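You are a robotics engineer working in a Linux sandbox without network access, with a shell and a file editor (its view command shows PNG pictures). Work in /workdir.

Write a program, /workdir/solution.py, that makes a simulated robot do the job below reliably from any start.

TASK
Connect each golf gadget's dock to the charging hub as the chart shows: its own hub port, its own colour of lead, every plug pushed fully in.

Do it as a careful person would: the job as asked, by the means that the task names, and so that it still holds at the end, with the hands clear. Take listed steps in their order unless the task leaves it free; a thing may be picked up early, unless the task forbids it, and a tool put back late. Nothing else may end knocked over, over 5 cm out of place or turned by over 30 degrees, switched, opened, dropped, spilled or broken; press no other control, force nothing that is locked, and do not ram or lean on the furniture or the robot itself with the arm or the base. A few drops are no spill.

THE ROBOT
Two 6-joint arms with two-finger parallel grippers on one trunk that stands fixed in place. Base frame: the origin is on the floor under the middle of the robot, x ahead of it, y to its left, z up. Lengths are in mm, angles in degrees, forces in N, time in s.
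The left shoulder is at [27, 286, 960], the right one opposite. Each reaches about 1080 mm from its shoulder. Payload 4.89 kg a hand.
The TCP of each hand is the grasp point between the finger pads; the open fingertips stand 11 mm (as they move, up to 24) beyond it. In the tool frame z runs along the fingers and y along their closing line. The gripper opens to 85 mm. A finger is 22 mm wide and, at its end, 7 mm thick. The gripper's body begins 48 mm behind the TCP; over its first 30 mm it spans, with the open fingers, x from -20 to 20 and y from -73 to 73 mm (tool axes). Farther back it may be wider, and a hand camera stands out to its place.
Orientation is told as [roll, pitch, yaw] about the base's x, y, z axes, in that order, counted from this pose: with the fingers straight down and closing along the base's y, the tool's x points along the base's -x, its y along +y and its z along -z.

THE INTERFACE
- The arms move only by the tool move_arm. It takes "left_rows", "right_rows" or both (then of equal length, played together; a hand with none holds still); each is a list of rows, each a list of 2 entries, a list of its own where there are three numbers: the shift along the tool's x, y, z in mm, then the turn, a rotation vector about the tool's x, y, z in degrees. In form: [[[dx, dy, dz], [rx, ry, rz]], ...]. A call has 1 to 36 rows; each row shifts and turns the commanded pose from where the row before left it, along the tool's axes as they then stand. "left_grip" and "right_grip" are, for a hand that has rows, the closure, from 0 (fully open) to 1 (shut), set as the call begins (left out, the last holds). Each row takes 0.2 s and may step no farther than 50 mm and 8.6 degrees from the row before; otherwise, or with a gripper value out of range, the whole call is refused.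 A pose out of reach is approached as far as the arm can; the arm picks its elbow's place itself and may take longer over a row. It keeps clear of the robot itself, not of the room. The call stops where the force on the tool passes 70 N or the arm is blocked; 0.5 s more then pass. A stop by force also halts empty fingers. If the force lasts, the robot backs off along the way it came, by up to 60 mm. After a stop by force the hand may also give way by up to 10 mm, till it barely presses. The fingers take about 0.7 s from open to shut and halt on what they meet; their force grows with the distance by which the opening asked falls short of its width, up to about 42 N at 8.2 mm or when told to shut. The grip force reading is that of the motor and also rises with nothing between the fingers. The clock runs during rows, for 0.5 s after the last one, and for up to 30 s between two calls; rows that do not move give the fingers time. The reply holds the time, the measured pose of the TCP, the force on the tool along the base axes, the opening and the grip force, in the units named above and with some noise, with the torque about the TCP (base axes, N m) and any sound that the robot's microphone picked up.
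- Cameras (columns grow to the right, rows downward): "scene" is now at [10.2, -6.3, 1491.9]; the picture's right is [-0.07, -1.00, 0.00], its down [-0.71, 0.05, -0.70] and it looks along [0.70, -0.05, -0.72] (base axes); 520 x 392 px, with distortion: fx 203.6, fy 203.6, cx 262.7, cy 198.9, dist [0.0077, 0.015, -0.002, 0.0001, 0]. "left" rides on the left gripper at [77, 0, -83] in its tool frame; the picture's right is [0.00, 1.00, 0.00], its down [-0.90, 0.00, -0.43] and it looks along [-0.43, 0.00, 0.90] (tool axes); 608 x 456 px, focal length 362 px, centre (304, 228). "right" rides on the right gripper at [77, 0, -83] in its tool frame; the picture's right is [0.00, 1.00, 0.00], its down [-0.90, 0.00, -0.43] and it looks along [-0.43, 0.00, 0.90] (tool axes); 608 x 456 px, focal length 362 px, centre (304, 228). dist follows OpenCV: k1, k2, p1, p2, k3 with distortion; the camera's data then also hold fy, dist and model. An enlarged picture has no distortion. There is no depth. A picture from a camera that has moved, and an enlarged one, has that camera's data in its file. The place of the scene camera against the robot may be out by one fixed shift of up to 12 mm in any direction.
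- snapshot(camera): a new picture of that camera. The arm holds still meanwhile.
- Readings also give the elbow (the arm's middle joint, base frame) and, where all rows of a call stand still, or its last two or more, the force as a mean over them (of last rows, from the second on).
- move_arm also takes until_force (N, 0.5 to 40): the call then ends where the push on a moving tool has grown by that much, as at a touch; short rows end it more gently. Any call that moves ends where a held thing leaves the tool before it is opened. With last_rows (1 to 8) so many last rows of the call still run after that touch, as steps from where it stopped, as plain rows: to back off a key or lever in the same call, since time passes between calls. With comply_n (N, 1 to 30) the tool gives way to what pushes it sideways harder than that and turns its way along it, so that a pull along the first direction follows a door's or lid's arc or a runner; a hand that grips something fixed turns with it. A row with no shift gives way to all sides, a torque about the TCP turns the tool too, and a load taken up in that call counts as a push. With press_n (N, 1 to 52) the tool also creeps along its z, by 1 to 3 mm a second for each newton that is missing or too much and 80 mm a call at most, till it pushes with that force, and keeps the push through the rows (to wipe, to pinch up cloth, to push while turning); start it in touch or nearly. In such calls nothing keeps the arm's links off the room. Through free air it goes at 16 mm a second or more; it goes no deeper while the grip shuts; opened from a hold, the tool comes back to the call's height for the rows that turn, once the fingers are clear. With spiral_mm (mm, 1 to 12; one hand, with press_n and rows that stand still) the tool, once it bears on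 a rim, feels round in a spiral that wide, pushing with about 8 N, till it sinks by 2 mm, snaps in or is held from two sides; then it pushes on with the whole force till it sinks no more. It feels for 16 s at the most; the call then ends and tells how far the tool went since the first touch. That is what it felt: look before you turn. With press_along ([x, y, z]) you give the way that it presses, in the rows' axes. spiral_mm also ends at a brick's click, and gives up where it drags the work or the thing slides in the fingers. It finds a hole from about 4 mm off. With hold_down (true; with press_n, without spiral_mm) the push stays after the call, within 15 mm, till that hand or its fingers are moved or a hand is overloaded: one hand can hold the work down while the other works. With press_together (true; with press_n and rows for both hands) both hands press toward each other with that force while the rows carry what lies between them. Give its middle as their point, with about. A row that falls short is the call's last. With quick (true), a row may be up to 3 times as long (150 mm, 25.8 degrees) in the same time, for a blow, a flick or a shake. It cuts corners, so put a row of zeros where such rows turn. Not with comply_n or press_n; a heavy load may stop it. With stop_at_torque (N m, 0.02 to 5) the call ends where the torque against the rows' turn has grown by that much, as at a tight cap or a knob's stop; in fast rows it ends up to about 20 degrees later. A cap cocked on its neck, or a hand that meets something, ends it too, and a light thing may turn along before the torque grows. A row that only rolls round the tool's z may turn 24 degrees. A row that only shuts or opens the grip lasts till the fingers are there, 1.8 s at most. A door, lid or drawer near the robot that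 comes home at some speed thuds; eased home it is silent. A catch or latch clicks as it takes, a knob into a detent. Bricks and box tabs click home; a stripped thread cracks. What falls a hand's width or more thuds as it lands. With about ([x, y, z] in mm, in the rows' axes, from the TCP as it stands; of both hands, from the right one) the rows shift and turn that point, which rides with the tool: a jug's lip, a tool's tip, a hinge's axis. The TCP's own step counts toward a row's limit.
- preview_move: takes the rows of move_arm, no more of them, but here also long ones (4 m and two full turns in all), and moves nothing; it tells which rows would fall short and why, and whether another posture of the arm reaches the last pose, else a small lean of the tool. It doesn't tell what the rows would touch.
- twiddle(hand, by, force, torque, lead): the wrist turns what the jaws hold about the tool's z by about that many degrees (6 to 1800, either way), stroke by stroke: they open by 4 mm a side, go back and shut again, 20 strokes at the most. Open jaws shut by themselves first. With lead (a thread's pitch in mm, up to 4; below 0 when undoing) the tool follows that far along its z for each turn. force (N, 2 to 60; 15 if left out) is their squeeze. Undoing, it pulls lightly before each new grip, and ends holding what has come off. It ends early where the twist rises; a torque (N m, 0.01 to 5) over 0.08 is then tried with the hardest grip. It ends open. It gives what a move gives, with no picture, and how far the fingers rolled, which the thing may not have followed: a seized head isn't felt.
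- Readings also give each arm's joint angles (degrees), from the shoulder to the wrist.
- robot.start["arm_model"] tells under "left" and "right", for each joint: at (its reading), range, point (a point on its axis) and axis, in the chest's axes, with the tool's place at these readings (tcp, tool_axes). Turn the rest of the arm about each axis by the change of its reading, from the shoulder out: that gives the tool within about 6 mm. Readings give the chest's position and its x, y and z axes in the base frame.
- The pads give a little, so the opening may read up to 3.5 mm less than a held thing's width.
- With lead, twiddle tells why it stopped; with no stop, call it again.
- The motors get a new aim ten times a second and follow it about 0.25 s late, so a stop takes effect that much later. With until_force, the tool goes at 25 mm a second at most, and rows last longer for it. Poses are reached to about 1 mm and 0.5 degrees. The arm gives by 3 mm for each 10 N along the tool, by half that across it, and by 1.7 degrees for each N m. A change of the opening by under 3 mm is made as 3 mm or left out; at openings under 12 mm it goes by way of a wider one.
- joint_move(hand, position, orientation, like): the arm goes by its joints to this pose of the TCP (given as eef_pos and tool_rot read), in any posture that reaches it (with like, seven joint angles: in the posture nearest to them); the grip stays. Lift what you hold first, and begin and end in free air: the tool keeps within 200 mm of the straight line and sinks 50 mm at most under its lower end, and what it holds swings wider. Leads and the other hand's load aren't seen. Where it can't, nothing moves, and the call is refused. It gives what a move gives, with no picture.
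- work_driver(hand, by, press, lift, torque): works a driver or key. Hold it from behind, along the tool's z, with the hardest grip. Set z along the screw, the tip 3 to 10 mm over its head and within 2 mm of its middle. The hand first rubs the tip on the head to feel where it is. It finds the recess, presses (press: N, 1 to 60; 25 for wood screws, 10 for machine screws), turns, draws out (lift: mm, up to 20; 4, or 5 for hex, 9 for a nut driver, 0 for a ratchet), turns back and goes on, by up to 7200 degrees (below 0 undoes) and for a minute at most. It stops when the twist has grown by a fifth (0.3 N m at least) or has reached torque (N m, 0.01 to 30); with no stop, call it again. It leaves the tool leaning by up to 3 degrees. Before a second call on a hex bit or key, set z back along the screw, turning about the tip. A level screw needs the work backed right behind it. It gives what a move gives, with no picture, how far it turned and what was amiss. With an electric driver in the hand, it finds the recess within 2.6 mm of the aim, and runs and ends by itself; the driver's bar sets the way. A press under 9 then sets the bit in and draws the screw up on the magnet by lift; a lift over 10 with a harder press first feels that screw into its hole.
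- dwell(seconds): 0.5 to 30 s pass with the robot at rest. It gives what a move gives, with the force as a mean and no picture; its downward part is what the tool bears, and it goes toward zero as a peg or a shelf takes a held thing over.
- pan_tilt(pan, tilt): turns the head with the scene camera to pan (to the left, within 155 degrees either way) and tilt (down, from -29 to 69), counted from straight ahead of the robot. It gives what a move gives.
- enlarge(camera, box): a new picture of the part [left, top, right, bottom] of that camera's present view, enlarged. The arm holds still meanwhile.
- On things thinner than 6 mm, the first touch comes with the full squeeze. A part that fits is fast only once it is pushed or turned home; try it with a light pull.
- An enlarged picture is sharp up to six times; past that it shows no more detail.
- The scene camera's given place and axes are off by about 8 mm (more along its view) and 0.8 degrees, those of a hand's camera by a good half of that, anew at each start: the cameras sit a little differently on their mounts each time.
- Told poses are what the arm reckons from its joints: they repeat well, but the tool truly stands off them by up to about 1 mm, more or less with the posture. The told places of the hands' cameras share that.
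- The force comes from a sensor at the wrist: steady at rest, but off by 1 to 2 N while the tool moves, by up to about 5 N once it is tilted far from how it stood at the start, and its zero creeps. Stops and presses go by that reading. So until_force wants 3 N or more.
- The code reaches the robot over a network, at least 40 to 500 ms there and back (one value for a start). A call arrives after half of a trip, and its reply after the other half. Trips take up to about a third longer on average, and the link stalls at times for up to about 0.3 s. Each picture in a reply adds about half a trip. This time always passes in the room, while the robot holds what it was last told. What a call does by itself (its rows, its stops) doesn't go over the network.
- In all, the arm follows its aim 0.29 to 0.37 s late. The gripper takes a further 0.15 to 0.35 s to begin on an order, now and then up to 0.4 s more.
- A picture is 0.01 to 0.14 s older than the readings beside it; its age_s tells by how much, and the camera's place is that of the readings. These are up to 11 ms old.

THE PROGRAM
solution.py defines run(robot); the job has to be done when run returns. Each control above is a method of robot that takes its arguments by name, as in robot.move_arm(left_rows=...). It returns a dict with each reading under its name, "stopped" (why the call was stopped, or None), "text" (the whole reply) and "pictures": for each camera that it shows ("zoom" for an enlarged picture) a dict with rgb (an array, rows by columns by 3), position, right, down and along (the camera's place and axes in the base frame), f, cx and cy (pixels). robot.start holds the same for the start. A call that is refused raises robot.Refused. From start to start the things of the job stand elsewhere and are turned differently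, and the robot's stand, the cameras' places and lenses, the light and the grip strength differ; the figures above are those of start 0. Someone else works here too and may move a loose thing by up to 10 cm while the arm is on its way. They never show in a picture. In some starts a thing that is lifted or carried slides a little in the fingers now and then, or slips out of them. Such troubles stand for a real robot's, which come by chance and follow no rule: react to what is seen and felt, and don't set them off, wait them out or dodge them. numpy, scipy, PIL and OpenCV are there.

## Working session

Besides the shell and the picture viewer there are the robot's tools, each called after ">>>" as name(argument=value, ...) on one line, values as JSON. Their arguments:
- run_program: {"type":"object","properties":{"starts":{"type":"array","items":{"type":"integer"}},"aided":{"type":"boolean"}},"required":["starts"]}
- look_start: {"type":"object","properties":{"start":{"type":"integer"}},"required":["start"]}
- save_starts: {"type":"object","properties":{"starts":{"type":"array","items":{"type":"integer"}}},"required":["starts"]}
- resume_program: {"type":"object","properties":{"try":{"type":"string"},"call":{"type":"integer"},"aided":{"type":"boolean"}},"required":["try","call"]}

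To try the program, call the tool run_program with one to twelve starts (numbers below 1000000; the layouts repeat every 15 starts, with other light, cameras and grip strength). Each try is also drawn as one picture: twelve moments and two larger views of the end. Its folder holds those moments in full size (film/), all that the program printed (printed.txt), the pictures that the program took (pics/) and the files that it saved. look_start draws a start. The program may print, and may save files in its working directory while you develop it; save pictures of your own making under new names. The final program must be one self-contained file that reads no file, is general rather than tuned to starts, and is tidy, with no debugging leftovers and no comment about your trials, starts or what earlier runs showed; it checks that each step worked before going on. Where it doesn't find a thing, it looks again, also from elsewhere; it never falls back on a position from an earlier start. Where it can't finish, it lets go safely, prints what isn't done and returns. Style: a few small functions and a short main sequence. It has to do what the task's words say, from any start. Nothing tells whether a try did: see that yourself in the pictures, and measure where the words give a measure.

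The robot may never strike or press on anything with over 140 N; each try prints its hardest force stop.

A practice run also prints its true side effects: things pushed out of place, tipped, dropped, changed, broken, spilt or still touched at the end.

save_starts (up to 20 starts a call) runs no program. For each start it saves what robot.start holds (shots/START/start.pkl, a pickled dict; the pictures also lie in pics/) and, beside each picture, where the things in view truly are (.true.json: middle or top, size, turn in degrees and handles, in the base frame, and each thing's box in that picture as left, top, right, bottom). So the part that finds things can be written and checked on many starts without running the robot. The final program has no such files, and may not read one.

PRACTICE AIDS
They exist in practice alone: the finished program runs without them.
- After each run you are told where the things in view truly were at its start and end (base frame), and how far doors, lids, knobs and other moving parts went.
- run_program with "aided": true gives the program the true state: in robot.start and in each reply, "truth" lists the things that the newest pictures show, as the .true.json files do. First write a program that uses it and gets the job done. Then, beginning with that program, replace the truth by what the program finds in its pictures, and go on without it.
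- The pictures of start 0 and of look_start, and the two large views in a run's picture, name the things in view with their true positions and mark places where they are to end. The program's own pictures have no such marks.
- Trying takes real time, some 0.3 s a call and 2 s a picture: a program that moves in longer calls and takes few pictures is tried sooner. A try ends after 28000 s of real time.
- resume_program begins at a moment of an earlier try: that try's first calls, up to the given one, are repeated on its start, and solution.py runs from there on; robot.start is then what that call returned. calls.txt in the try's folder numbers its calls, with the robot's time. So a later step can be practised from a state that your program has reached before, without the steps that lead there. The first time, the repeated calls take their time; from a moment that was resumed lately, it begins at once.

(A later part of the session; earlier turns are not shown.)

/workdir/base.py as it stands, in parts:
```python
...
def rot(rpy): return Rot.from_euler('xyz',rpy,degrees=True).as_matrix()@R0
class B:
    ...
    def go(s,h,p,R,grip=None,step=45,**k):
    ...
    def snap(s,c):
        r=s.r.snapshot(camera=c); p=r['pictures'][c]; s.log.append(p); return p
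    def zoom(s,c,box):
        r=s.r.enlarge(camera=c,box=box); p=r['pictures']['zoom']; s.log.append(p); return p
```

>>> run_program(starts=[0])

```text
start 0: the program ran to its end; ended at 28 s after 27 calls; force stops 0; side effects: none; picture: runs/003_start0/film.png
truly, at the start (base frame, mm): red lead middle [758.0, 269.0, 742.0]; red plug middle [657.0, 326.0, 746.0], turned -108.0 degrees; red plug middle [643.0, 281.0, 746.0], turned -108.0 degrees; green lead middle [854.0, -318.0, 744.0]; green plug middle [737.0, -331.0, 746.0], turned -71.0 degrees; green plug middle [739.0, -369.0, 746.0], turned -70.0 degrees; blue lead middle [862.0, 345.0, 743.0]; blue plug middle [754.0, 404.0, 746.0], turned -108.0 degrees; blue plug middle [740.0, 360.0, 746.0], turned -108.0 degrees; purple lead middle [853.0, -251.0, 743.0]; purple plug middle [735.0, -220.0, 746.0], turned -94.0 degrees; purple plug middle [731.0, -267.0, 746.0], turned -94.0 degrees; yellow lead middle [911.0, -439.0, 743.0]; yellow plug middle [802.0, -495.0, 746.0], turned -74.0 degrees
truly, at the end (base frame, mm): red lead middle [758.0, 269.0, 742.0]; red plug middle [657.0, 326.0, 746.0], turned -108.0 degrees; red plug middle [643.0, 281.0, 746.0], turned -108.0 degrees; green lead middle [854.0, -318.0, 744.0]; green plug middle [737.0, -331.0, 746.0], turned -71.0 degrees; green plug middle [739.0, -369.0, 746.0], turned -70.0 degrees; blue lead middle [862.0, 345.0, 743.0]; blue plug middle [754.0, 404.0, 746.0], turned -108.0 degrees; blue plug middle [740.0, 360.0, 746.0], turned -108.0 degrees; purple lead middle [853.0, -251.0, 743.0]; purple plug middle [735.0, -220.0, 746.0], turned -94.0 degrees; purple plug middle [731.0, -267.0, 746.0], turned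 -94.0 degrees; yellow lead middle [911.0, -439.0, 743.0]; yellow plug middle [789.0, -450.0, 746.0], turned -74.0 degrees; yellow plug middle [802.0, -495.0, 746.0], turned -74.0 degrees
left_ft_torque: [0.03, 0.0, 0.02]
left_opening: 85.2
left_grip_force: 0.1
left_joint angles: [-13.4, 0.1, 0.0, 103.6, 103.7, 89.8, -13.4]
left_elbow: [61.8, 413.1, 1385.1]
right_eef_pos: [560.1, -399.8, 1050.2]
right_tool_rot: [0.0, 0.0, 0.0]
right_wrist_force: [0.8, 0.8, 0.9]
right_ft_torque: [-0.1, 0.12, 0.02]
right_opening: 85.2
right_grip_force: 0.1
right_joint angles: [-13.2, 0.2, 0.0, 103.6, 103.8, 90.0, -13.2]
right_elbow: [63.0, -413.1, 1385.0]
left joints allow a turn about the tool's z of: [160.0, -180.0]
chest position: [-0.3, 0.0, 960.0]
chest axes: [[1.0, 0.0001, 0.0], [-0.0001, 1.0, 0.0], [0.0, 0.0, 1.0]]
head pan, tilt: [-3.7, 45.7]
{'position': array([  10.2,   -6.3, 1491.9]), 'right': array([-0.0653, -0.9979,  0.    ]), 'down': array([-0.7147,  0.0468, -0.6979]), 'along': array([ 0.6964, -0.0456, -0.7162]), 'f': 574.1, 'cx': 295.7, 'cy': 360.0, 'age_s': 0.051} (392, 520, 3)
left [ 720   30 1000] -> [720.1, 30.4, 1000.5] [0.0, 0.0, 0.0] [0.1, 0.3, -0.3] 85.2 None [] [20.5, 38.7, 0.0, 58.6, 97.3, 90.0, 20.5]
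left [700  30 900] -> [699.9, 29.7, 900.1] [0.0, -20.0, -0.1] [0.1, 1.8, -0.6] 85.2 None [] [23.6, 34.9, 0.0, 88.0, 141.3, 97.9, 22.3]
left [680  30 850] -> [679.9, 29.8, 851.1] [-0.1, -29.8, -0.1] [-0.2, 2.3, -0.4] 85.2 None [] [25.7, 37.4, 0.0, 98.6, 163.4, 102.3, 22.6]
left [700 130 880] -> [700.3, 129.3, 880.6] [-0.1, -20.0, -0.2] [0.1, 2.2, 0.1] 85.2 None [] [15.2, 30.8, 0.0, 98.8, 149.1, 95.0, 14.1]
left [700 -70 880] -> [700.4, -70.4, 880.3] [0.0, -20.0, -0.2] [-0.1, 1.8, -0.5] 85.2 None [] [30.9, 43.4, 0.0, 75.7, 136.5, 100.1, 29.2]
left [760  30 900] -> [760.6, 30.2, 901.0] [-0.2, 0.0, 0.0] [0.3, -0.1, 0.0] 85.2 None [] [19.4, 47.3, 0.0, 58.2, 105.6, 89.8, 19.4]
left [720  30 830] -> [720.3, 29.9, 830.8] [0.0, 0.0, 0.1] [0.0, 0.3, 0.3] 85.2 None [] [20.5, 46.3, 0.0, 71.1, 117.4, 89.9, 20.5]
{'position': array([642.9,  30. , 914.6]), 'right': array([-1.7e-03,  1.0e+00,  3.0e-04]), 'down': array([0.9033, 0.0014, 0.4291]), 'along': array([ 0.4291,  0.001 , -0.9033]), 'f': 1100.7, 'cx': 316.2, 'cy': 237.1, 'age_s': 0.045} (456, 608, 3)
left [660 290 900] -> [660.3, 288.9, 900.2] [0.0, 0.1, 0.0] [-0.6, -0.1, -0.2] 85.2 None [] [-0.3, 23.2, 0.0, 98.8, 122.0, 90.0, -0.3]
left [660 290 810] -> [660.3, 289.2, 810.5] [0.0, 0.1, 0.1] [-0.1, 0.6, 0.0] 85.2 None [] [-0.3, 30.8, 0.0, 103.1, 133.9, 90.0, -0.3]
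left [660 290 810] -> [660.2, 289.2, 810.4] [0.0, 0.1, 0.1] [-0.1, 0.6, -0.3] 29.5 None [] [-0.3, 30.8, 0.0, 103.2, 134.0, 90.0, -0.3]
```

```bash
cd /workdir; ls -R runs/003_start0; cat runs/003_start0/calls.txt | cut -c1-200; cat > mont.py <<'EOF'
import sys,cv2,numpy as np,os
def mont(files,out,cols=3,flip=False,size=(608,456)):
    ims=[]
    for f in files:
        im=cv2.imread(f)
        if flip: im=im[::-1,::-1]
        im=cv2.resize(im,size,interpolation=cv2.INTER_AREA if im.shape[1]>size[0] else cv2.INTER_CUBIC)
        cv2.putText(im,os.path.basename(f)[:-4],(5,18),0,0.55,(0,0,255),2); ims.append(im)
    while len(ims)%cols: ims.append(np.zeros_like(ims[0]))
    cv2.imwrite(out,np.vstack([np.hstack(ims[i:i+cols]) for i in range(0,len(ims),cols)]))
if __name__=='__main__':
    a=sys.argv[1:]; flip='-f' in a; a=[x for x in a if x!='-f']
    cols=3
    if a[0].startswith('-c'): cols=int(a[0][2:]); a=a[1:]
    mont(a[1:],a[0],cols,flip)
EOF
python3 mont.py -c2 v/a.png $(ls runs/003_start0/pics/*.png | grep -v 000_ | head -4); python3 mont.py -f v/b.png $(ls runs/003_start0/pics/*.png | grep -v 000_ | tail -n +5)
```

```text
runs/003_start0:
calls.txt
film
film.png
log.pkl
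pics
printed.txt
solution.py

runs/003_start0/film:
00_0s.png
01_0s.png
02_4s.png
03_4s.png
04_11s.png
05_11s.png
06_17s.png
07_17s.png
08_24s.png
09_24s.png
10_28s.png
11_28s.png

runs/003_start0/pics:
000_left.json
000_left.png
000_right.json
000_right.png
000_scene.json
000_scene.png
003_scene.json
003_scene.png
004_zoom.json
004_zoom.png
005_zoom.json
005_zoom.png
006_zoom.json
006_zoom.png
008_left.json
008_left.png
011_left.json
011_left.png
013_left.json
013_left.png
015_left.json
015_left.png
018_left.json
018_left.png
020_left.json
020_left.png
022_left.json
022_left.png
023_zoom.json
023_zoom.png
026_left.json
026_left.png
028_left.json
028_left.png
030_left.json
030_left.png
1 1.6 s move_arm
2 3.6 s move_arm
3 3.8 s snapshot
4 4.0 s enlarge
5 4.2 s enlarge
6 4.5 s enlarge
7 8.2 s move_arm
8 8.4 s snapshot
9 10.8 s move_arm
10 11.0 s snapshot
11 12.2 s move_arm
12 12.4 s snapshot
13 13.9 s move_arm
14 14.1 s snapshot
15 16.9 s move_arm
16 17.0 s snapshot
17 18.5 s move_arm
18 18.7 s snapshot
19 20.1 s move_arm
20 20.3 s snapshot
21 20.5 s enlarge
22 23.7 s move_arm
23 23.9 s snapshot
24 25.2 s move_arm
25 25.3 s snapshot
26 27.4 s move_arm
27 27.6 s snapshot
```

View /workdir/v/a.png

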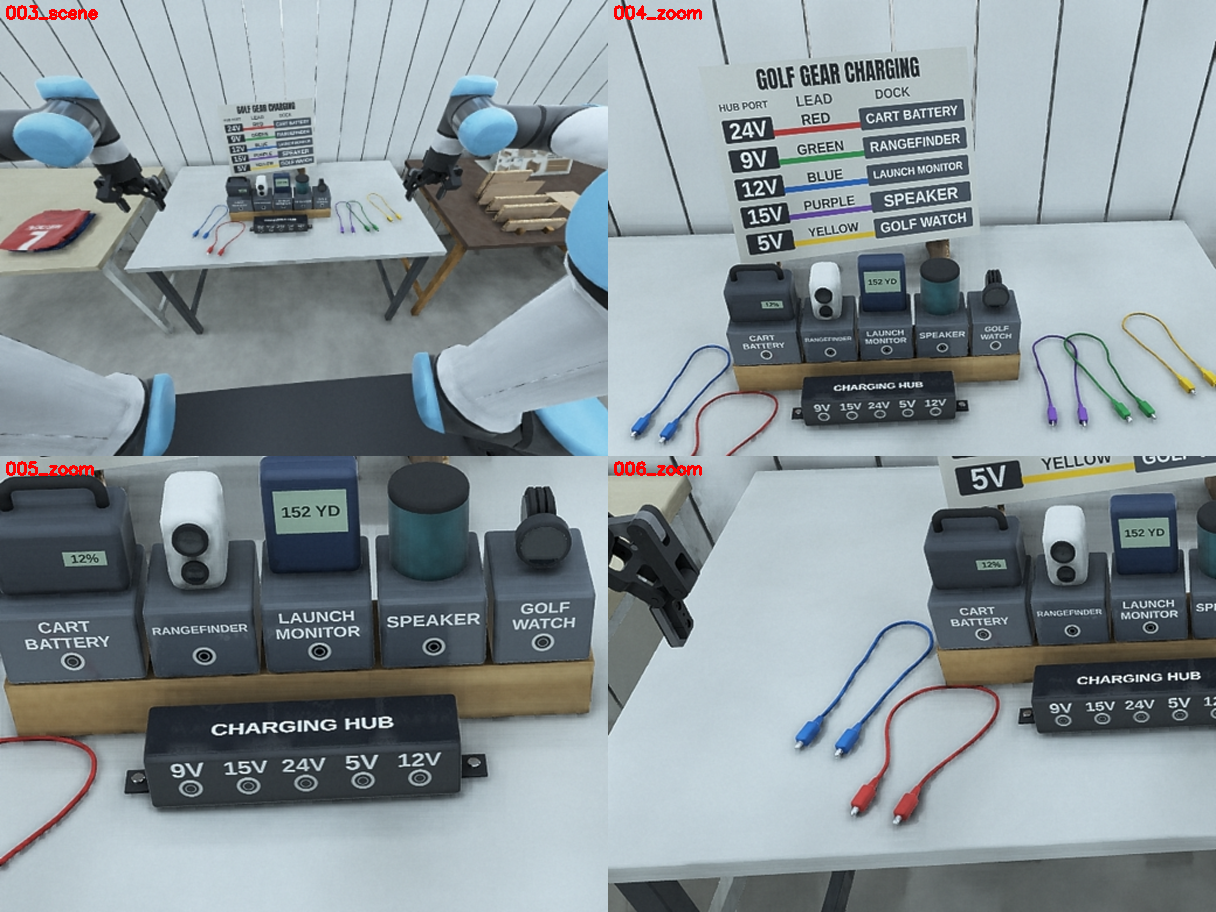

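View /workdir/v/b.png

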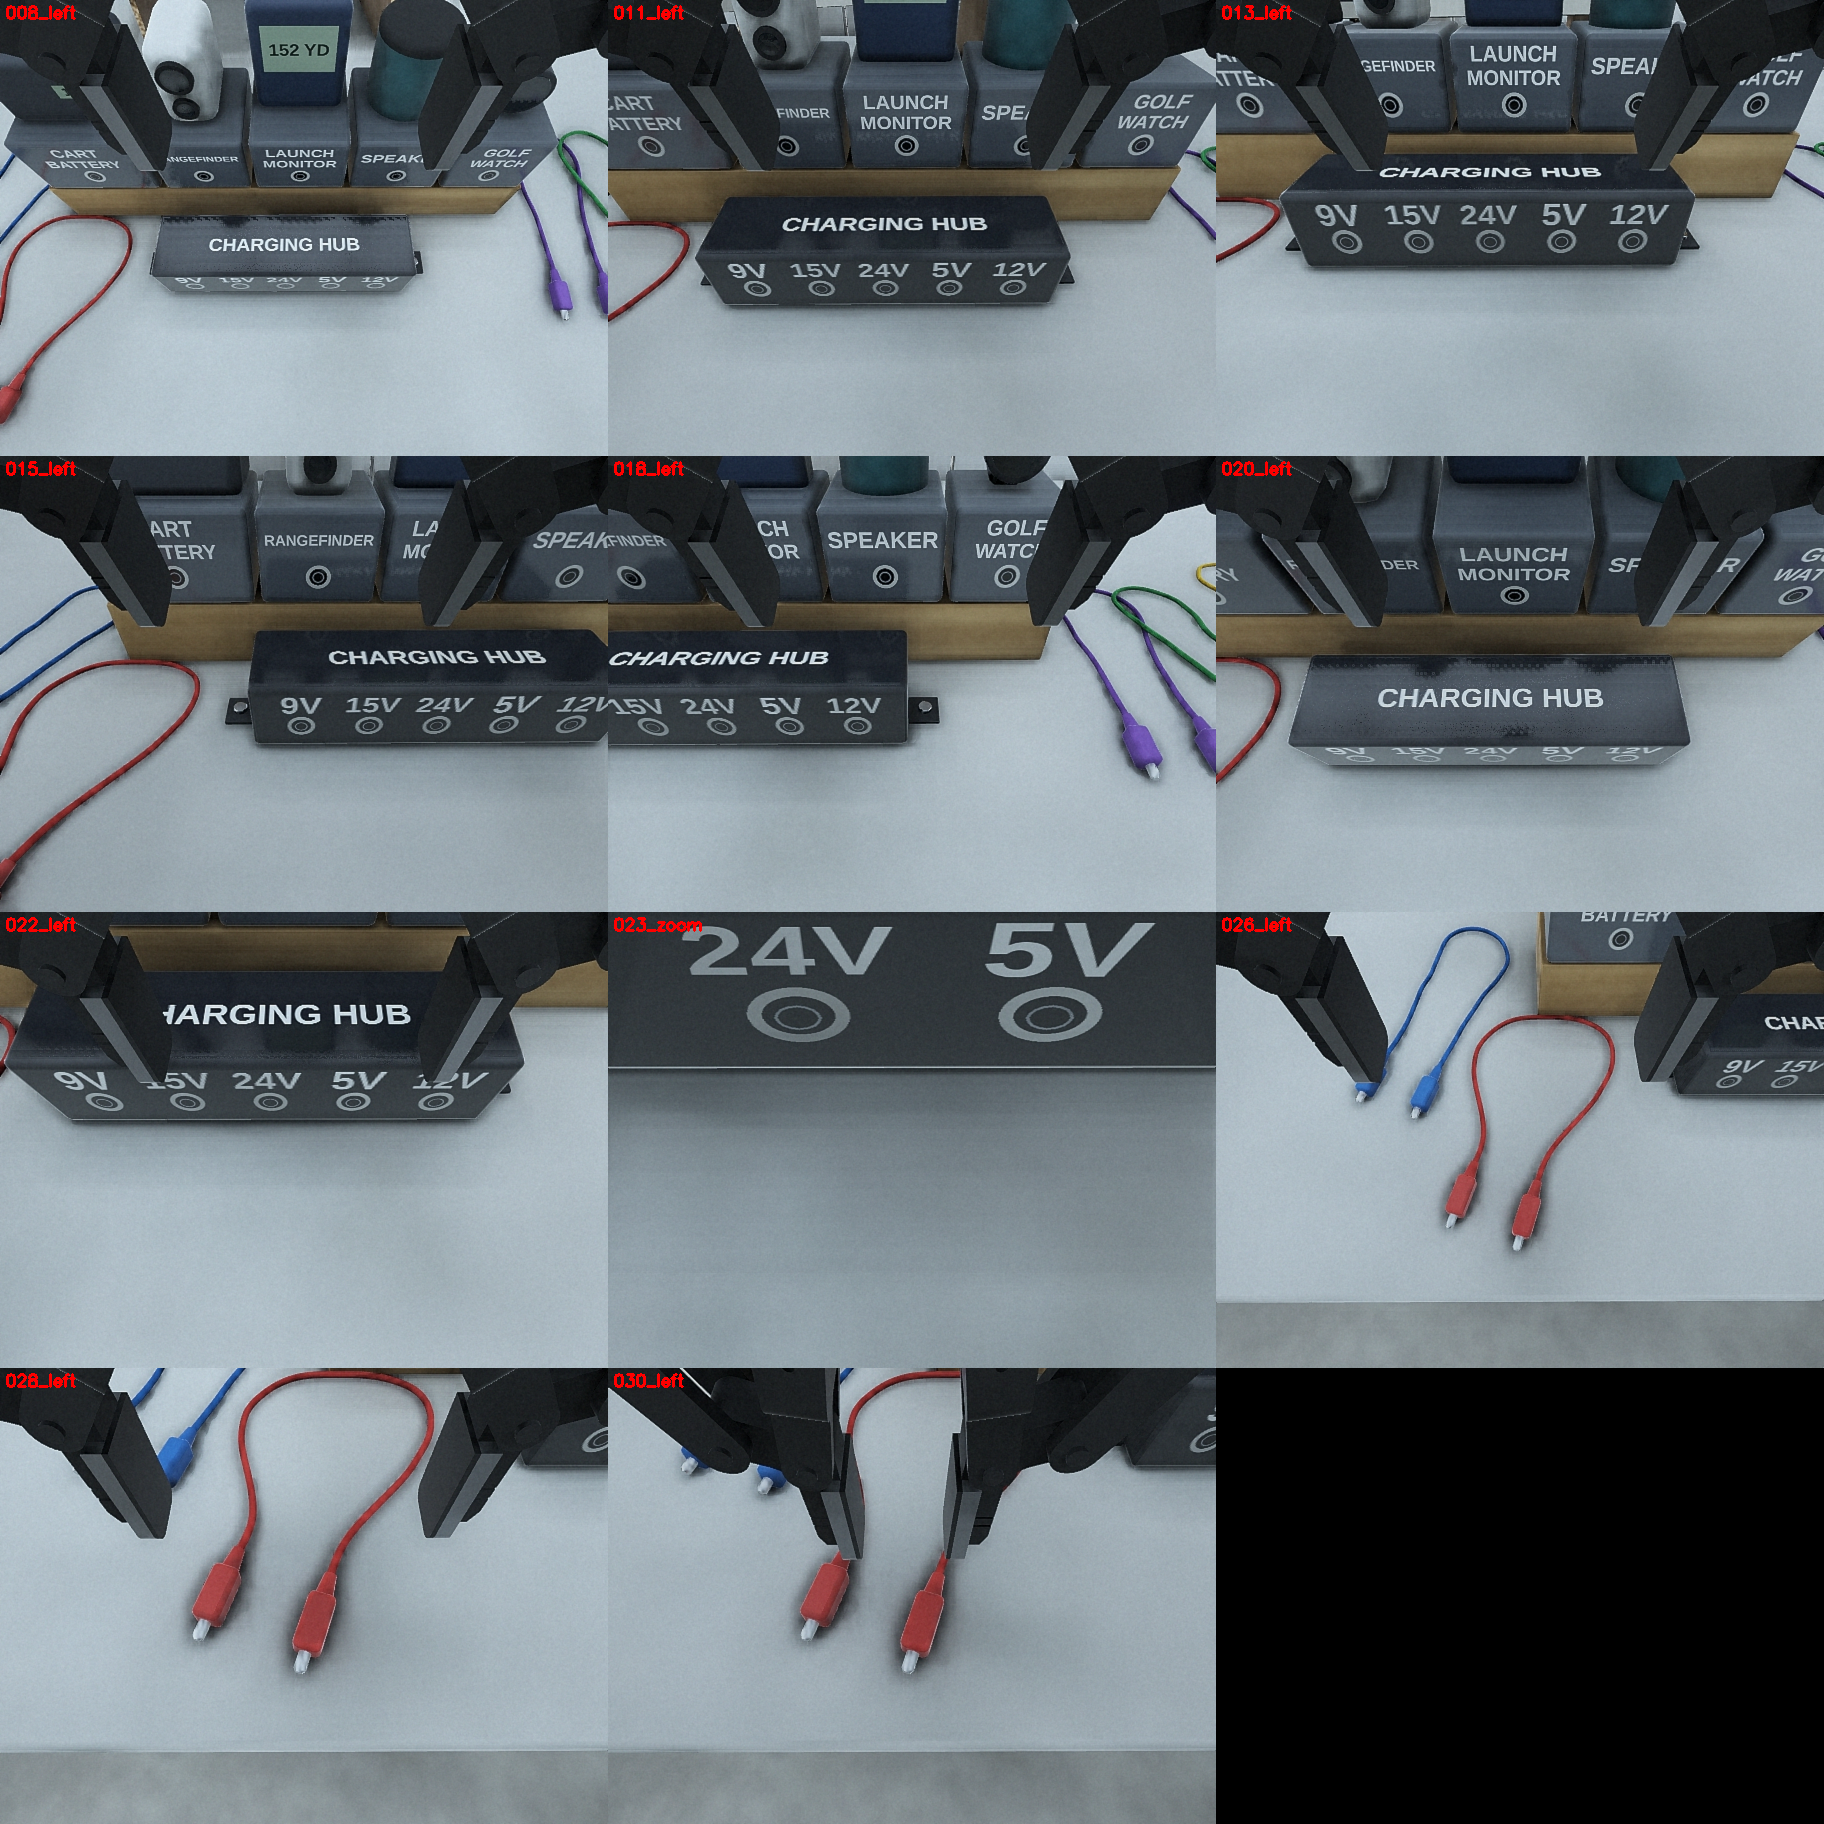

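```bash
cd /workdir; cat > tri0.py <<'EOF'
import json,numpy as np,cv2
def cam(n):
    d=json.load(open(f'runs/003_start0/pics/{n}.json')); return {k:np.array(v) if isinstance(v,list) else v for k,v in d.items()}
def ray(c,u,v):
    d=c['along']+c['right']*(u-c['cx'])/c['f']+c['down']*(v-c['cy'])/c['f']; return d/np.linalg.norm(d)
order=['008_left','011_left','013_left','015_left','018_left','020_left','022_left','023_zoom','026_left','028_left','030_left']
def tri(pts):
    A=np.zeros((3,3));b=np.zeros(3);L=[]
    for X,Y in pts:
        i=int(Y//456)*3+int(X//608); c=cam(order[i]); d=ray(c,608-(X%608+.5),456-(Y%456+.5)); M=np.eye(3)-np.outer(d,d); A+=M;b+=M@c['position'];L.append((M,c['position']))
    p=np.linalg.solve(A,b); return p.round(1),[round(float(np.linalg.norm(M@(p-o))),1) for M,o in L]
for n,p in dict(h9=[(758,289),(1347,242),(301,726),(104,1102),(1729,1081)],h15=[(821,288),(1419,242),(369,725),(652,727),(187,1102)],h24=[(885,288),(1490,241),(436,725),(721,726),(270,1102)],h5=[(949,288),(1561,241),(503,724),(789,726),(353,1102)],h12=[(1013,288),(1632,240),(570,724),(857,725),(436,1101)],
 d0=[(95,176),(651,146),(1249,105),(176,578),(1620,938)],d1=[(204,176),(788,146),(1390,105),(318,577),(630,578)],d2=[(300,176),(906,145),(1514,104),(1514,595)],d3=[(394,176),(1024,145),(569,576),(885,576)],d4=[(488,175),(1142,145),(1756,104),(1007,576),(1795,595)],
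 hubTL=[(696,258),(1281,198),(248,688),(1290,743)],hubTR=[(1070,256),(1694,196),(908,686),(1690,742)],hubBL=[(721,304),(1309,265),(255,743),(73,1119)],hubbackL=[(735,198),(1322,155),(256,632),(1310,656)],
 riserTL=[(48,188),(107,603),(1537,962)],riserTR=[(525,187),(1181,166),(1799,134),(1052,601)],
 d2TL=[(845,84),(1451,29),(251,143),(1434,534)],d2TR=[(966,84),(1577,29),(349,143),(1593,534)],d2BL=[(853,167),(1458,131),(254,186),(1447,614)],
 tip1=[(1450,1227),(198,1638)],tip2=[(1517,1249),(300,1673)]).items(): print(n,*tri(p))
EOF
python3 tri0.py
```

```text
h9 [739.6 131.  757.1] [0.5, 1.0, 0.4, 0.9, 0.6]
h15 [738.8  88.7 758.6] [0.2, 0.6, 0.7, 0.2, 0.8]
h24 [739.3  47.1 758.2] [0.1, 0.8, 0.6, 0.3, 1.1]
h5 [739.6   5.4 758.1] [0.3, 0.8, 1.0, 0.3, 1.2]
h12 [739.9 -36.3 758.2] [0.7, 1.1, 0.9, 0.3, 1.1]
d0 [824.  216.5 812. ] [1.2, 0.3, 0.7, 1.0, 0.8]
d1 [822.8 118.7 812.9] [0.6, 1.1, 0.3, 0.7, 0.2]
d2 [821.8  33.6 814.1] [0.3, 0.1, 0.1, 0.3]
d3 [823.9 -51.  812.6] [1.5, 0.4, 0.6, 1.5]
d4 [ 823.4 -133.9  813.2] [0.3, 0.5, 1.0, 0.8, 0.2]
hubTL [740.9 159.4 787.3] [0.6, 0.7, 2.0, 1.1]
hubTR [742.4 -66.4 787.2] [0.9, 1.1, 2.5, 1.6]
hubBL [740.6 160.4 738.2] [1.6, 1.4, 0.8, 2.2]
hubbackL [796.4 159.8 787.2] [4.3, 1.4, 1.3, 1.8]
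riserTL [826.8 274.1 789.3] [2.1, 2.4, 1.7]
riserTR [ 823.3 -172.6  794. ] [4.0, 1.0, 1.9, 2.2]
d2TL [822.3  71.4 858.5] [0.9, 0.6, 0.1, 0.3]
d2TR [822.3  -4.8 858.5] [1.1, 0.8, 0.1, 0.4]
d2BL [823.   75.2 794.7] [1.7, 1.5, 1.8, 1.6]
tip1 [632.5 334.5 745.7] [0.0, 0.0]
tip2 [620.8 290.7 731.8] [0.0, 0.0]
```

View /workdir/runs/003_start0/film.png

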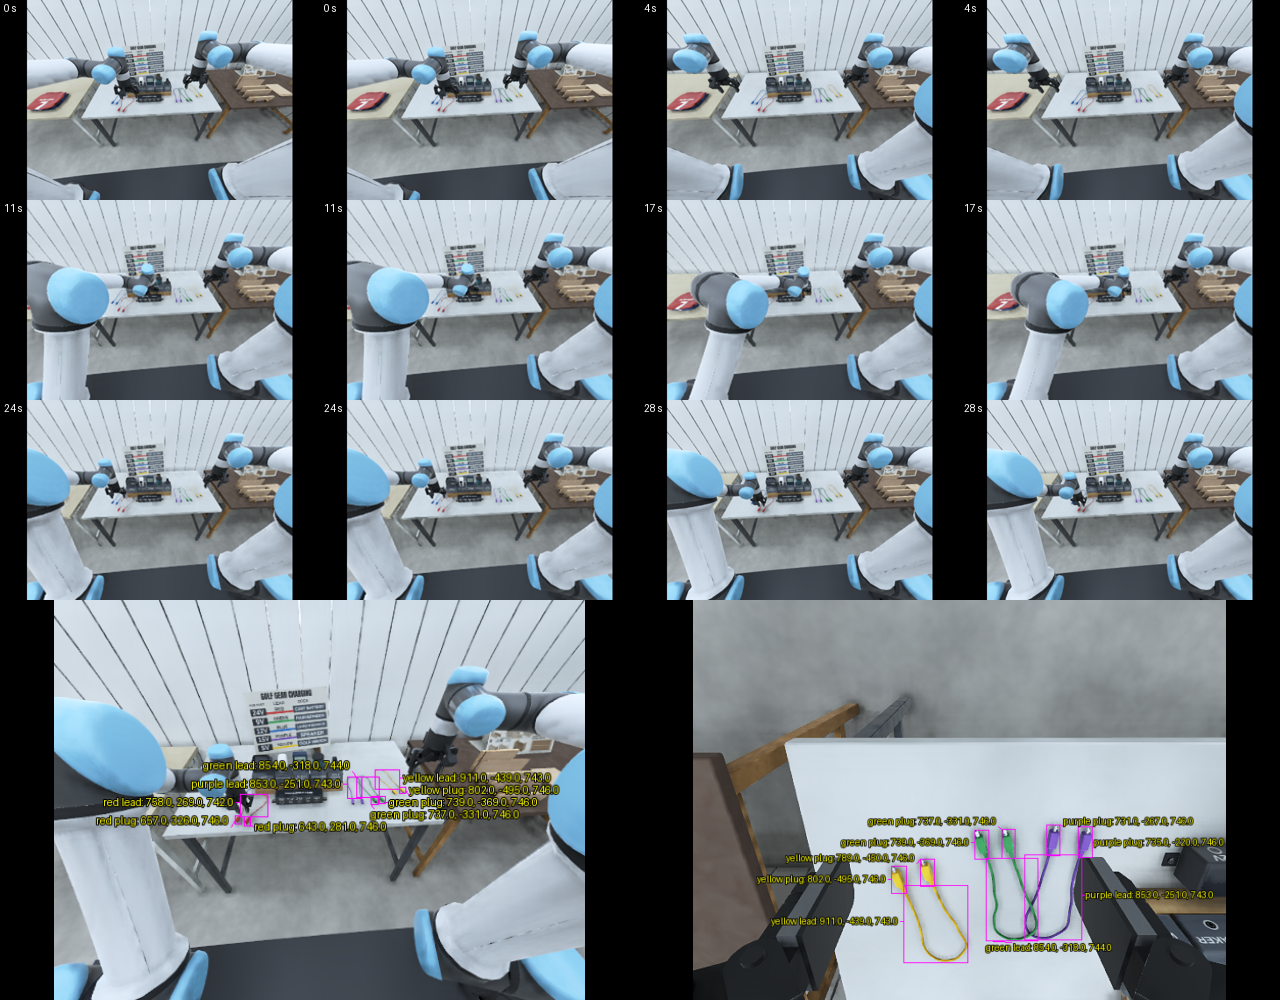

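```bash
cd /workdir; cat > e2.py <<'EOF'
def run(robot):
    b=B(robot)
    b.go('left',[600,150,1000],rot([0,0,0]),grip=0.85)
    # right camera looks along +y at the left gripper
    b.go('right',[600,-250,1080],rot([0,-64.5,90])); b.snap('right')
    b.go('left',[600,150,1000],rot([0,0,90])); b.snap('right')
    b.go('left',[600,150,1000],rot([0,0,90]),grip=0.65); b.snap('right')
    b.go('left',[600,150,1000],rot([0,0,90]),grip=0.0); b.snap('right')
    b.go('left',[600,150,1000],rot([0,0,-90]),grip=0.65); b.snap('right')
    b.go('left',[560,400,1000],rot([0,0,0]),grip=0)
    b.go('right',[780,-300,980],rot([0,-35,90]),grip=0); b.snap('right')
    b.go('right',[780,-300,900],rot([0,-45,80]),grip=0); b.snap('right')
    b.go('right',[700,-300,1000],rot([0,0,0]),grip=0)
    b.go('right',[900,-50,1080],rot([0,15,0]),grip=0); b.snap('right')
    b.go('right',[880,120,1080],rot([0,15,0]),grip=0); b.snap('right')
    b.go('right',[560,-400,1050],rot([0,0,0]),grip=0)
    b.go('left',[700,285,830],rot([0,20,0])); b.snap('left'); b.zoom('left',[230,150,430,300])
    b.go('left',[643,281,800],rot([0,0,72])); b.snap('left'); b.zoom('left',[204,220,404,370])
    pickle.dump(b.log,open('log.pkl','wb'))
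EOF
cat base.py e2.py > solution.py
```

```text
(no output)
```

>>> run_program(starts=[0])

```text
start 0: the program ran to its end; ended at 43 s after 28 calls; force stops 0; side effects: none; picture: runs/004_start0/film.png
truly, at the start (base frame, mm): red lead middle [758.0, 269.0, 742.0]; red plug middle [657.0, 326.0, 746.0], turned -108.0 degrees; red plug middle [643.0, 281.0, 746.0], turned -108.0 degrees; green lead middle [854.0, -318.0, 744.0]; green plug middle [737.0, -331.0, 746.0], turned -71.0 degrees; green plug middle [739.0, -369.0, 746.0], turned -70.0 degrees; blue lead middle [862.0, 345.0, 743.0]; blue plug middle [754.0, 404.0, 746.0], turned -108.0 degrees; blue plug middle [740.0, 360.0, 746.0], turned -108.0 degrees; purple lead middle [853.0, -251.0, 743.0]; purple plug middle [735.0, -220.0, 746.0], turned -94.0 degrees; purple plug middle [731.0, -267.0, 746.0], turned -94.0 degrees; yellow lead middle [911.0, -439.0, 743.0]; yellow plug middle [802.0, -495.0, 746.0], turned -74.0 degrees
truly, at the end (base frame, mm): red lead middle [758.0, 269.0, 742.0]; red plug middle [657.0, 326.0, 746.0], turned -108.0 degrees; red plug middle [643.0, 281.0, 746.0], turned -108.0 degrees; green lead middle [854.0, -318.0, 744.0]; green plug middle [737.0, -331.0, 746.0], turned -71.0 degrees; green plug middle [739.0, -369.0, 746.0], turned -70.0 degrees; blue lead middle [862.0, 345.0, 743.0]; blue plug middle [754.0, 404.0, 746.0], turned -108.0 degrees; blue plug middle [740.0, 360.0, 746.0], turned -108.0 degrees; purple lead middle [853.0, -251.0, 743.0]; yellow lead middle [911.0, -439.0, 743.0]; yellow plug middle [802.0, -495.0, 746.0], turned -74.0 degrees
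left [ 600  150 1000] -> [600.2, 150.2, 1000.0] [0.1, -0.1, 0.0] [-0.2, 0.0, -0.1] 12.8 None [] [13.8, 16.1, 0.0, 92.8, 108.9, 90.1, 13.8]
right [ 600 -250 1080] -> [600.5, -249.9, 1079.9] [-0.3, -64.3, 90.0] [1.7, 1.3, 0.8] 85.2 None [] [-19.4, 10.1, 0.0, 100.3, 76.2, 31.6, -128.9]
left [ 600  150 1000] -> [600.3, 150.2, 1000.0] [0.2, -0.1, 90.0] [-0.1, 0.0, -0.4] 13.2 None [] [13.7, 16.2, 0.0, 92.5, 108.5, 90.0, 103.7]
left [ 600  150 1000] -> [600.3, 150.2, 1000.0] [0.2, -0.1, 89.9] [-0.3, 0.1, -0.5] 30.0 None [] [13.7, 16.2, 0.0, 92.5, 108.5, 90.0, 103.7]
left [ 600  150 1000] -> [600.3, 150.2, 1000.0] [0.2, -0.1, 89.9] [-0.2, 0.1, -0.4] 85.2 None [] [13.7, 16.2, 0.0, 92.5, 108.5, 90.0, 103.7]
left [ 600  150 1000] -> [600.4, 150.2, 1000.0] [0.1, -0.2, -90.0] [0.1, 0.1, -0.6] 30.0 None [] [13.7, 16.0, 0.0, 92.8, 109.0, 89.9, -76.4]
left [ 560  400 1000] -> [560.4, 399.9, 999.9] [-0.1, 0.1, -0.1] [0.1, 0.0, -0.2] 84.8 None [] [-13.2, 2.4, 0.0, 108.9, 111.2, 90.0, -13.3]
right [ 780 -300  980] -> [780.1, -299.7, 980.2] [-0.2, -35.0, 90.1] [0.2, 1.2, -0.2] 85.2 None [] [-12.2, 33.6, 0.0, 74.4, 99.8, 55.9, -104.8]
right [ 780 -300  900] -> [779.4, -299.7, 900.7] [-0.2, -44.8, 80.2] [2.0, 0.7, 0.8] 85.2 None [] [-15.1, 36.7, 0.0, 87.4, 119.1, 45.4, -97.3]
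right [ 700 -300 1000] -> [699.8, -300.3, 1000.0] [-0.2, -0.3, -0.1] [0.4, 0.7, -0.1] 85.2 None [] [-1.2, 22.2, 0.0, 84.4, 106.9, 90.2, -1.1]
right [ 900  -50 1080] -> [824.9, -143.3, 1049.7] [-0.1, 9.2, -0.1] [-1.1, -0.5, 1.0] 85.2 None [] [9.9, 63.4, 0.0, 3.5, 57.8, 88.5, 9.9]
right [ 880  120 1080] -> [820.3, -122.7, 1047.8] [0.0, 8.9, -0.1] [-0.1, -0.1, 0.9] 85.2 None [] [11.4, 64.7, 0.0, 1.1, 57.1, 88.2, 11.3]
right [ 560 -400 1050] -> [504.5, -641.9, 982.7] [0.1, -6.2, -0.1] [0.6, 1.0, 0.1] 85.2 None [] [-44.4, 0.1, 0.0, 115.4, 120.0, 85.6, -44.2]
left [700 285 830] -> [700.2, 283.9, 830.4] [0.0, 20.1, -0.2] [-0.1, -1.7, 0.9] 84.8 None [] [0.2, 41.9, 0.0, 76.2, 98.0, 90.0, 0.0]
left [643 281 800] -> [643.4, 280.4, 799.8] [-0.2, 0.3, 71.9] [0.5, 0.2, 0.2] 84.8 None [] [0.4, 30.4, 0.0, 106.3, 136.8, 89.7, 72.4]
```

```bash
cd /workdir; python3 mont.py -f v/b.png $(ls runs/004_start0/pics/*.png | grep -v 000_ | head -9); python3 mont.py -f -c2 v/a.png $(ls runs/004_start0/pics/*.png | grep -v 000_ | tail -4)
```

```text
(no output)
```

View /workdir/v/b.png

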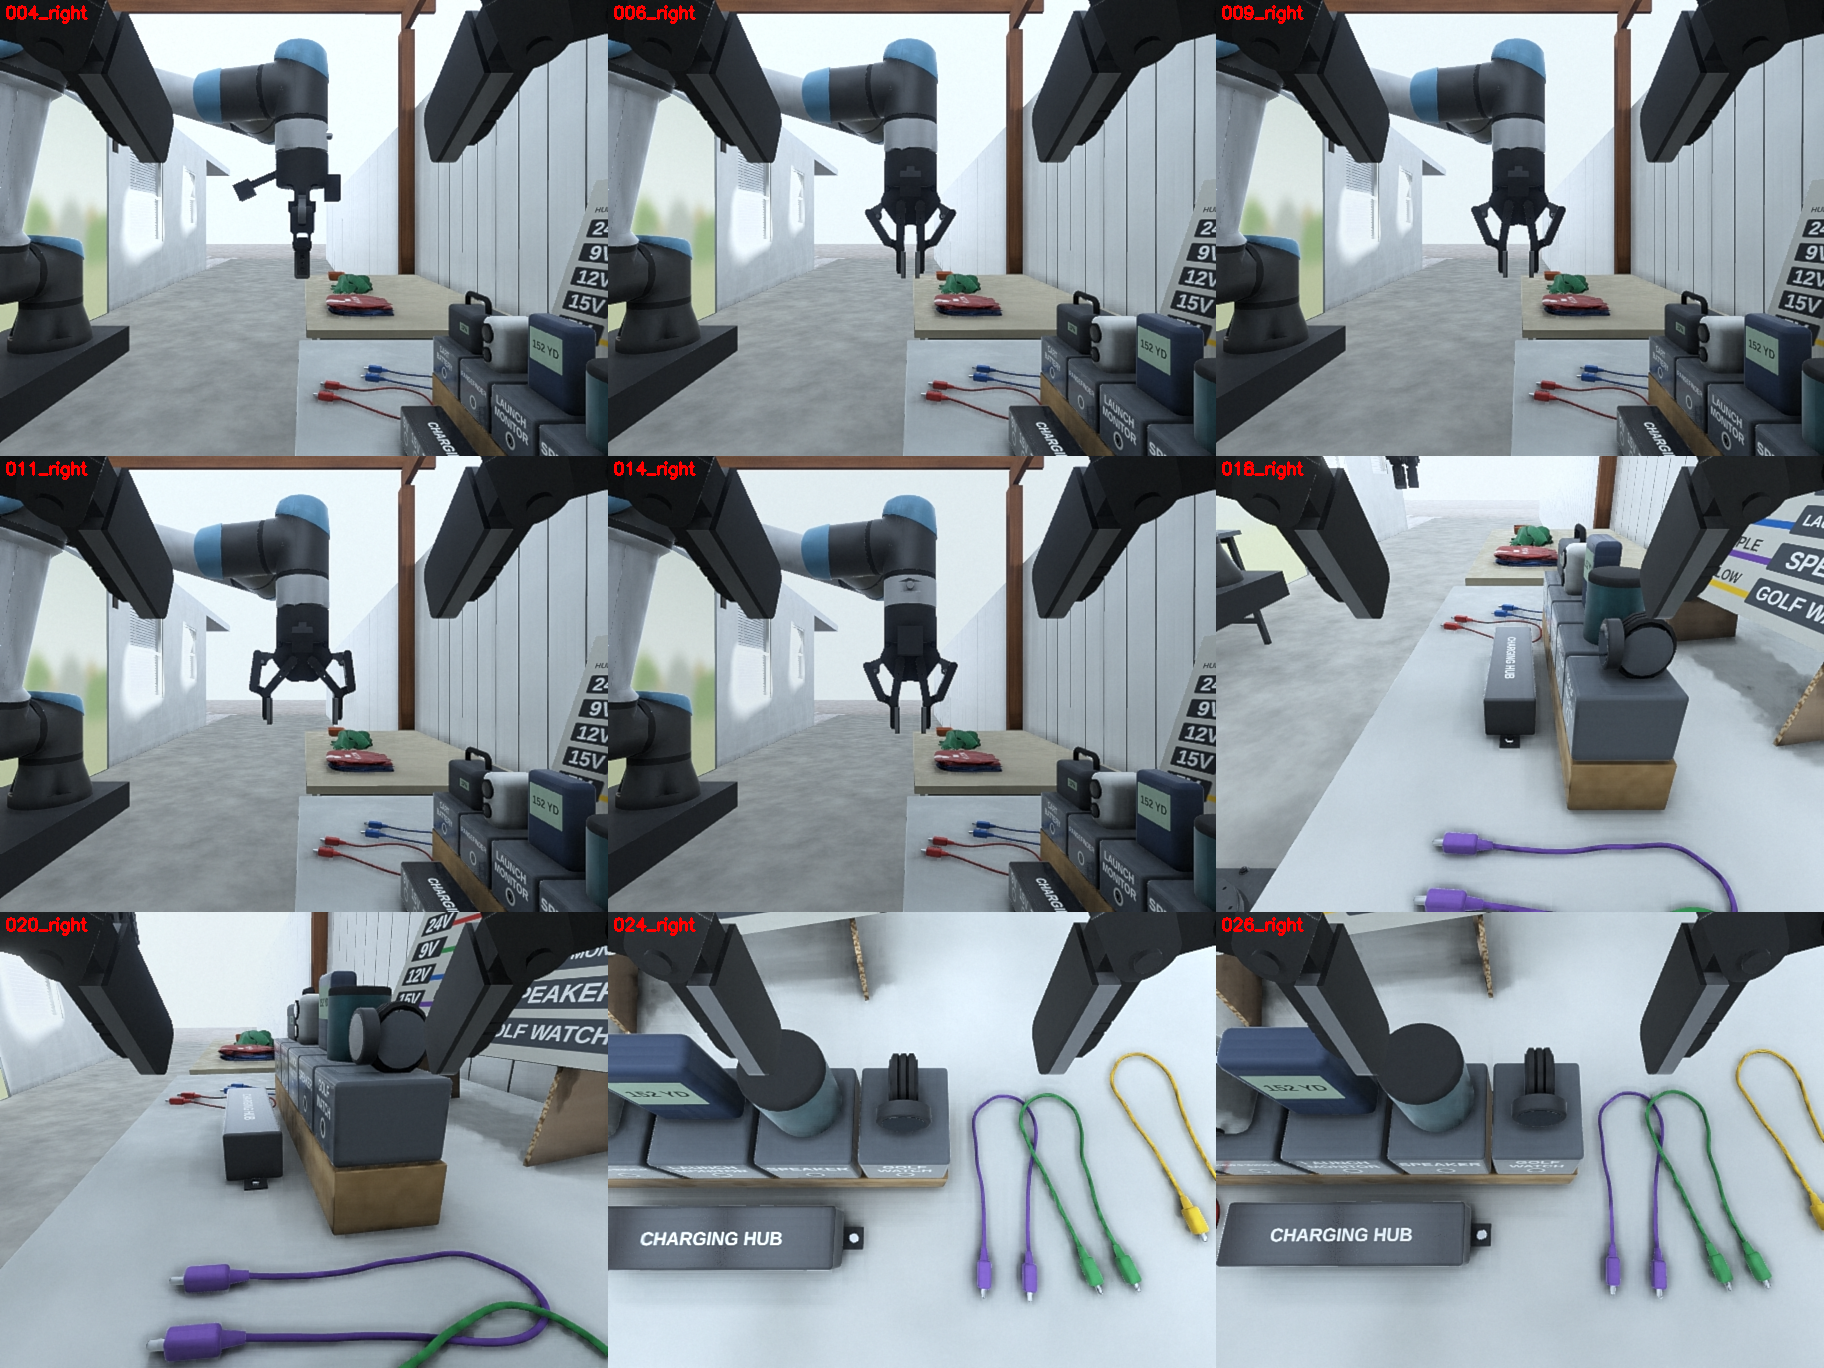

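View /workdir/v/a.png

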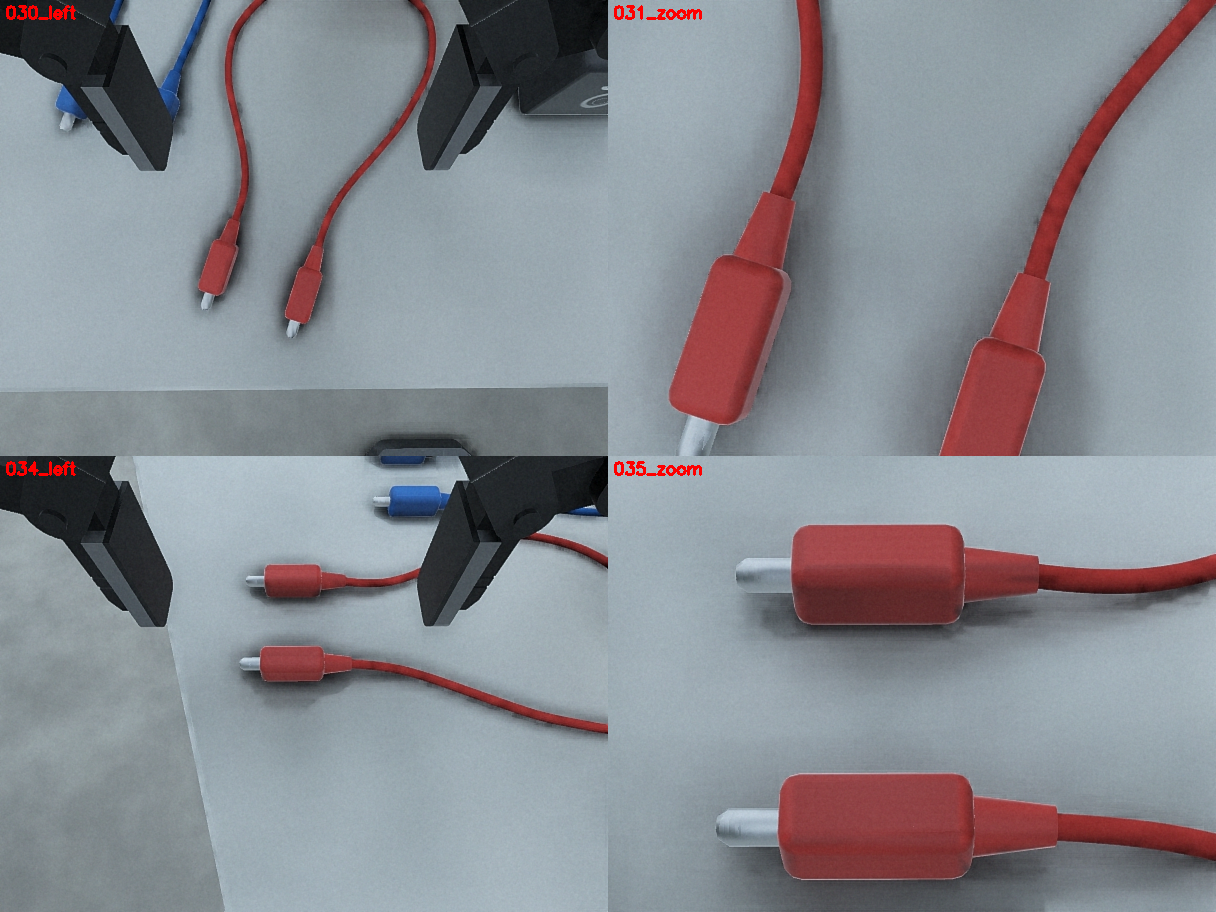

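```bash
cd /workdir; cat > e3.py <<'EOF'
def run(robot):
    b=B(robot)
    b.go('left',[480,600,1080],rot([0,0,0]))
    b.go('right',[480,-600,1080],rot([0,0,0]))
    p=b.snap('scene')
    def box(P,w):
        d=np.array(P)-p['position']; z=d@p['along']; u=p['cx']+p['f']*(d@p['right'])/z; v=p['cy']+p['f']*(d@p['down'])/z; h=p['f']*w/z/2
        return [int(u-h),int(v-h*.754),int(u+h),int(v+h*.754)]
    b.zoom('scene',box([830,30,800],720))
    b.zoom('scene',box([1050,30,1000],760))
    b.go('left',[660,350,1060],rot([0,0,0])); b.snap('left')
    b.go('right',[660,-350,1060],rot([0,0,0])); b.snap('right')
    b.go('left',[620,50,950],rot([0,-20,0])); b.snap('left')
    pickle.dump(b.log,open('log.pkl','wb'))
EOF
cat base.py e3.py > solution.py
```

```text
(no output)
```

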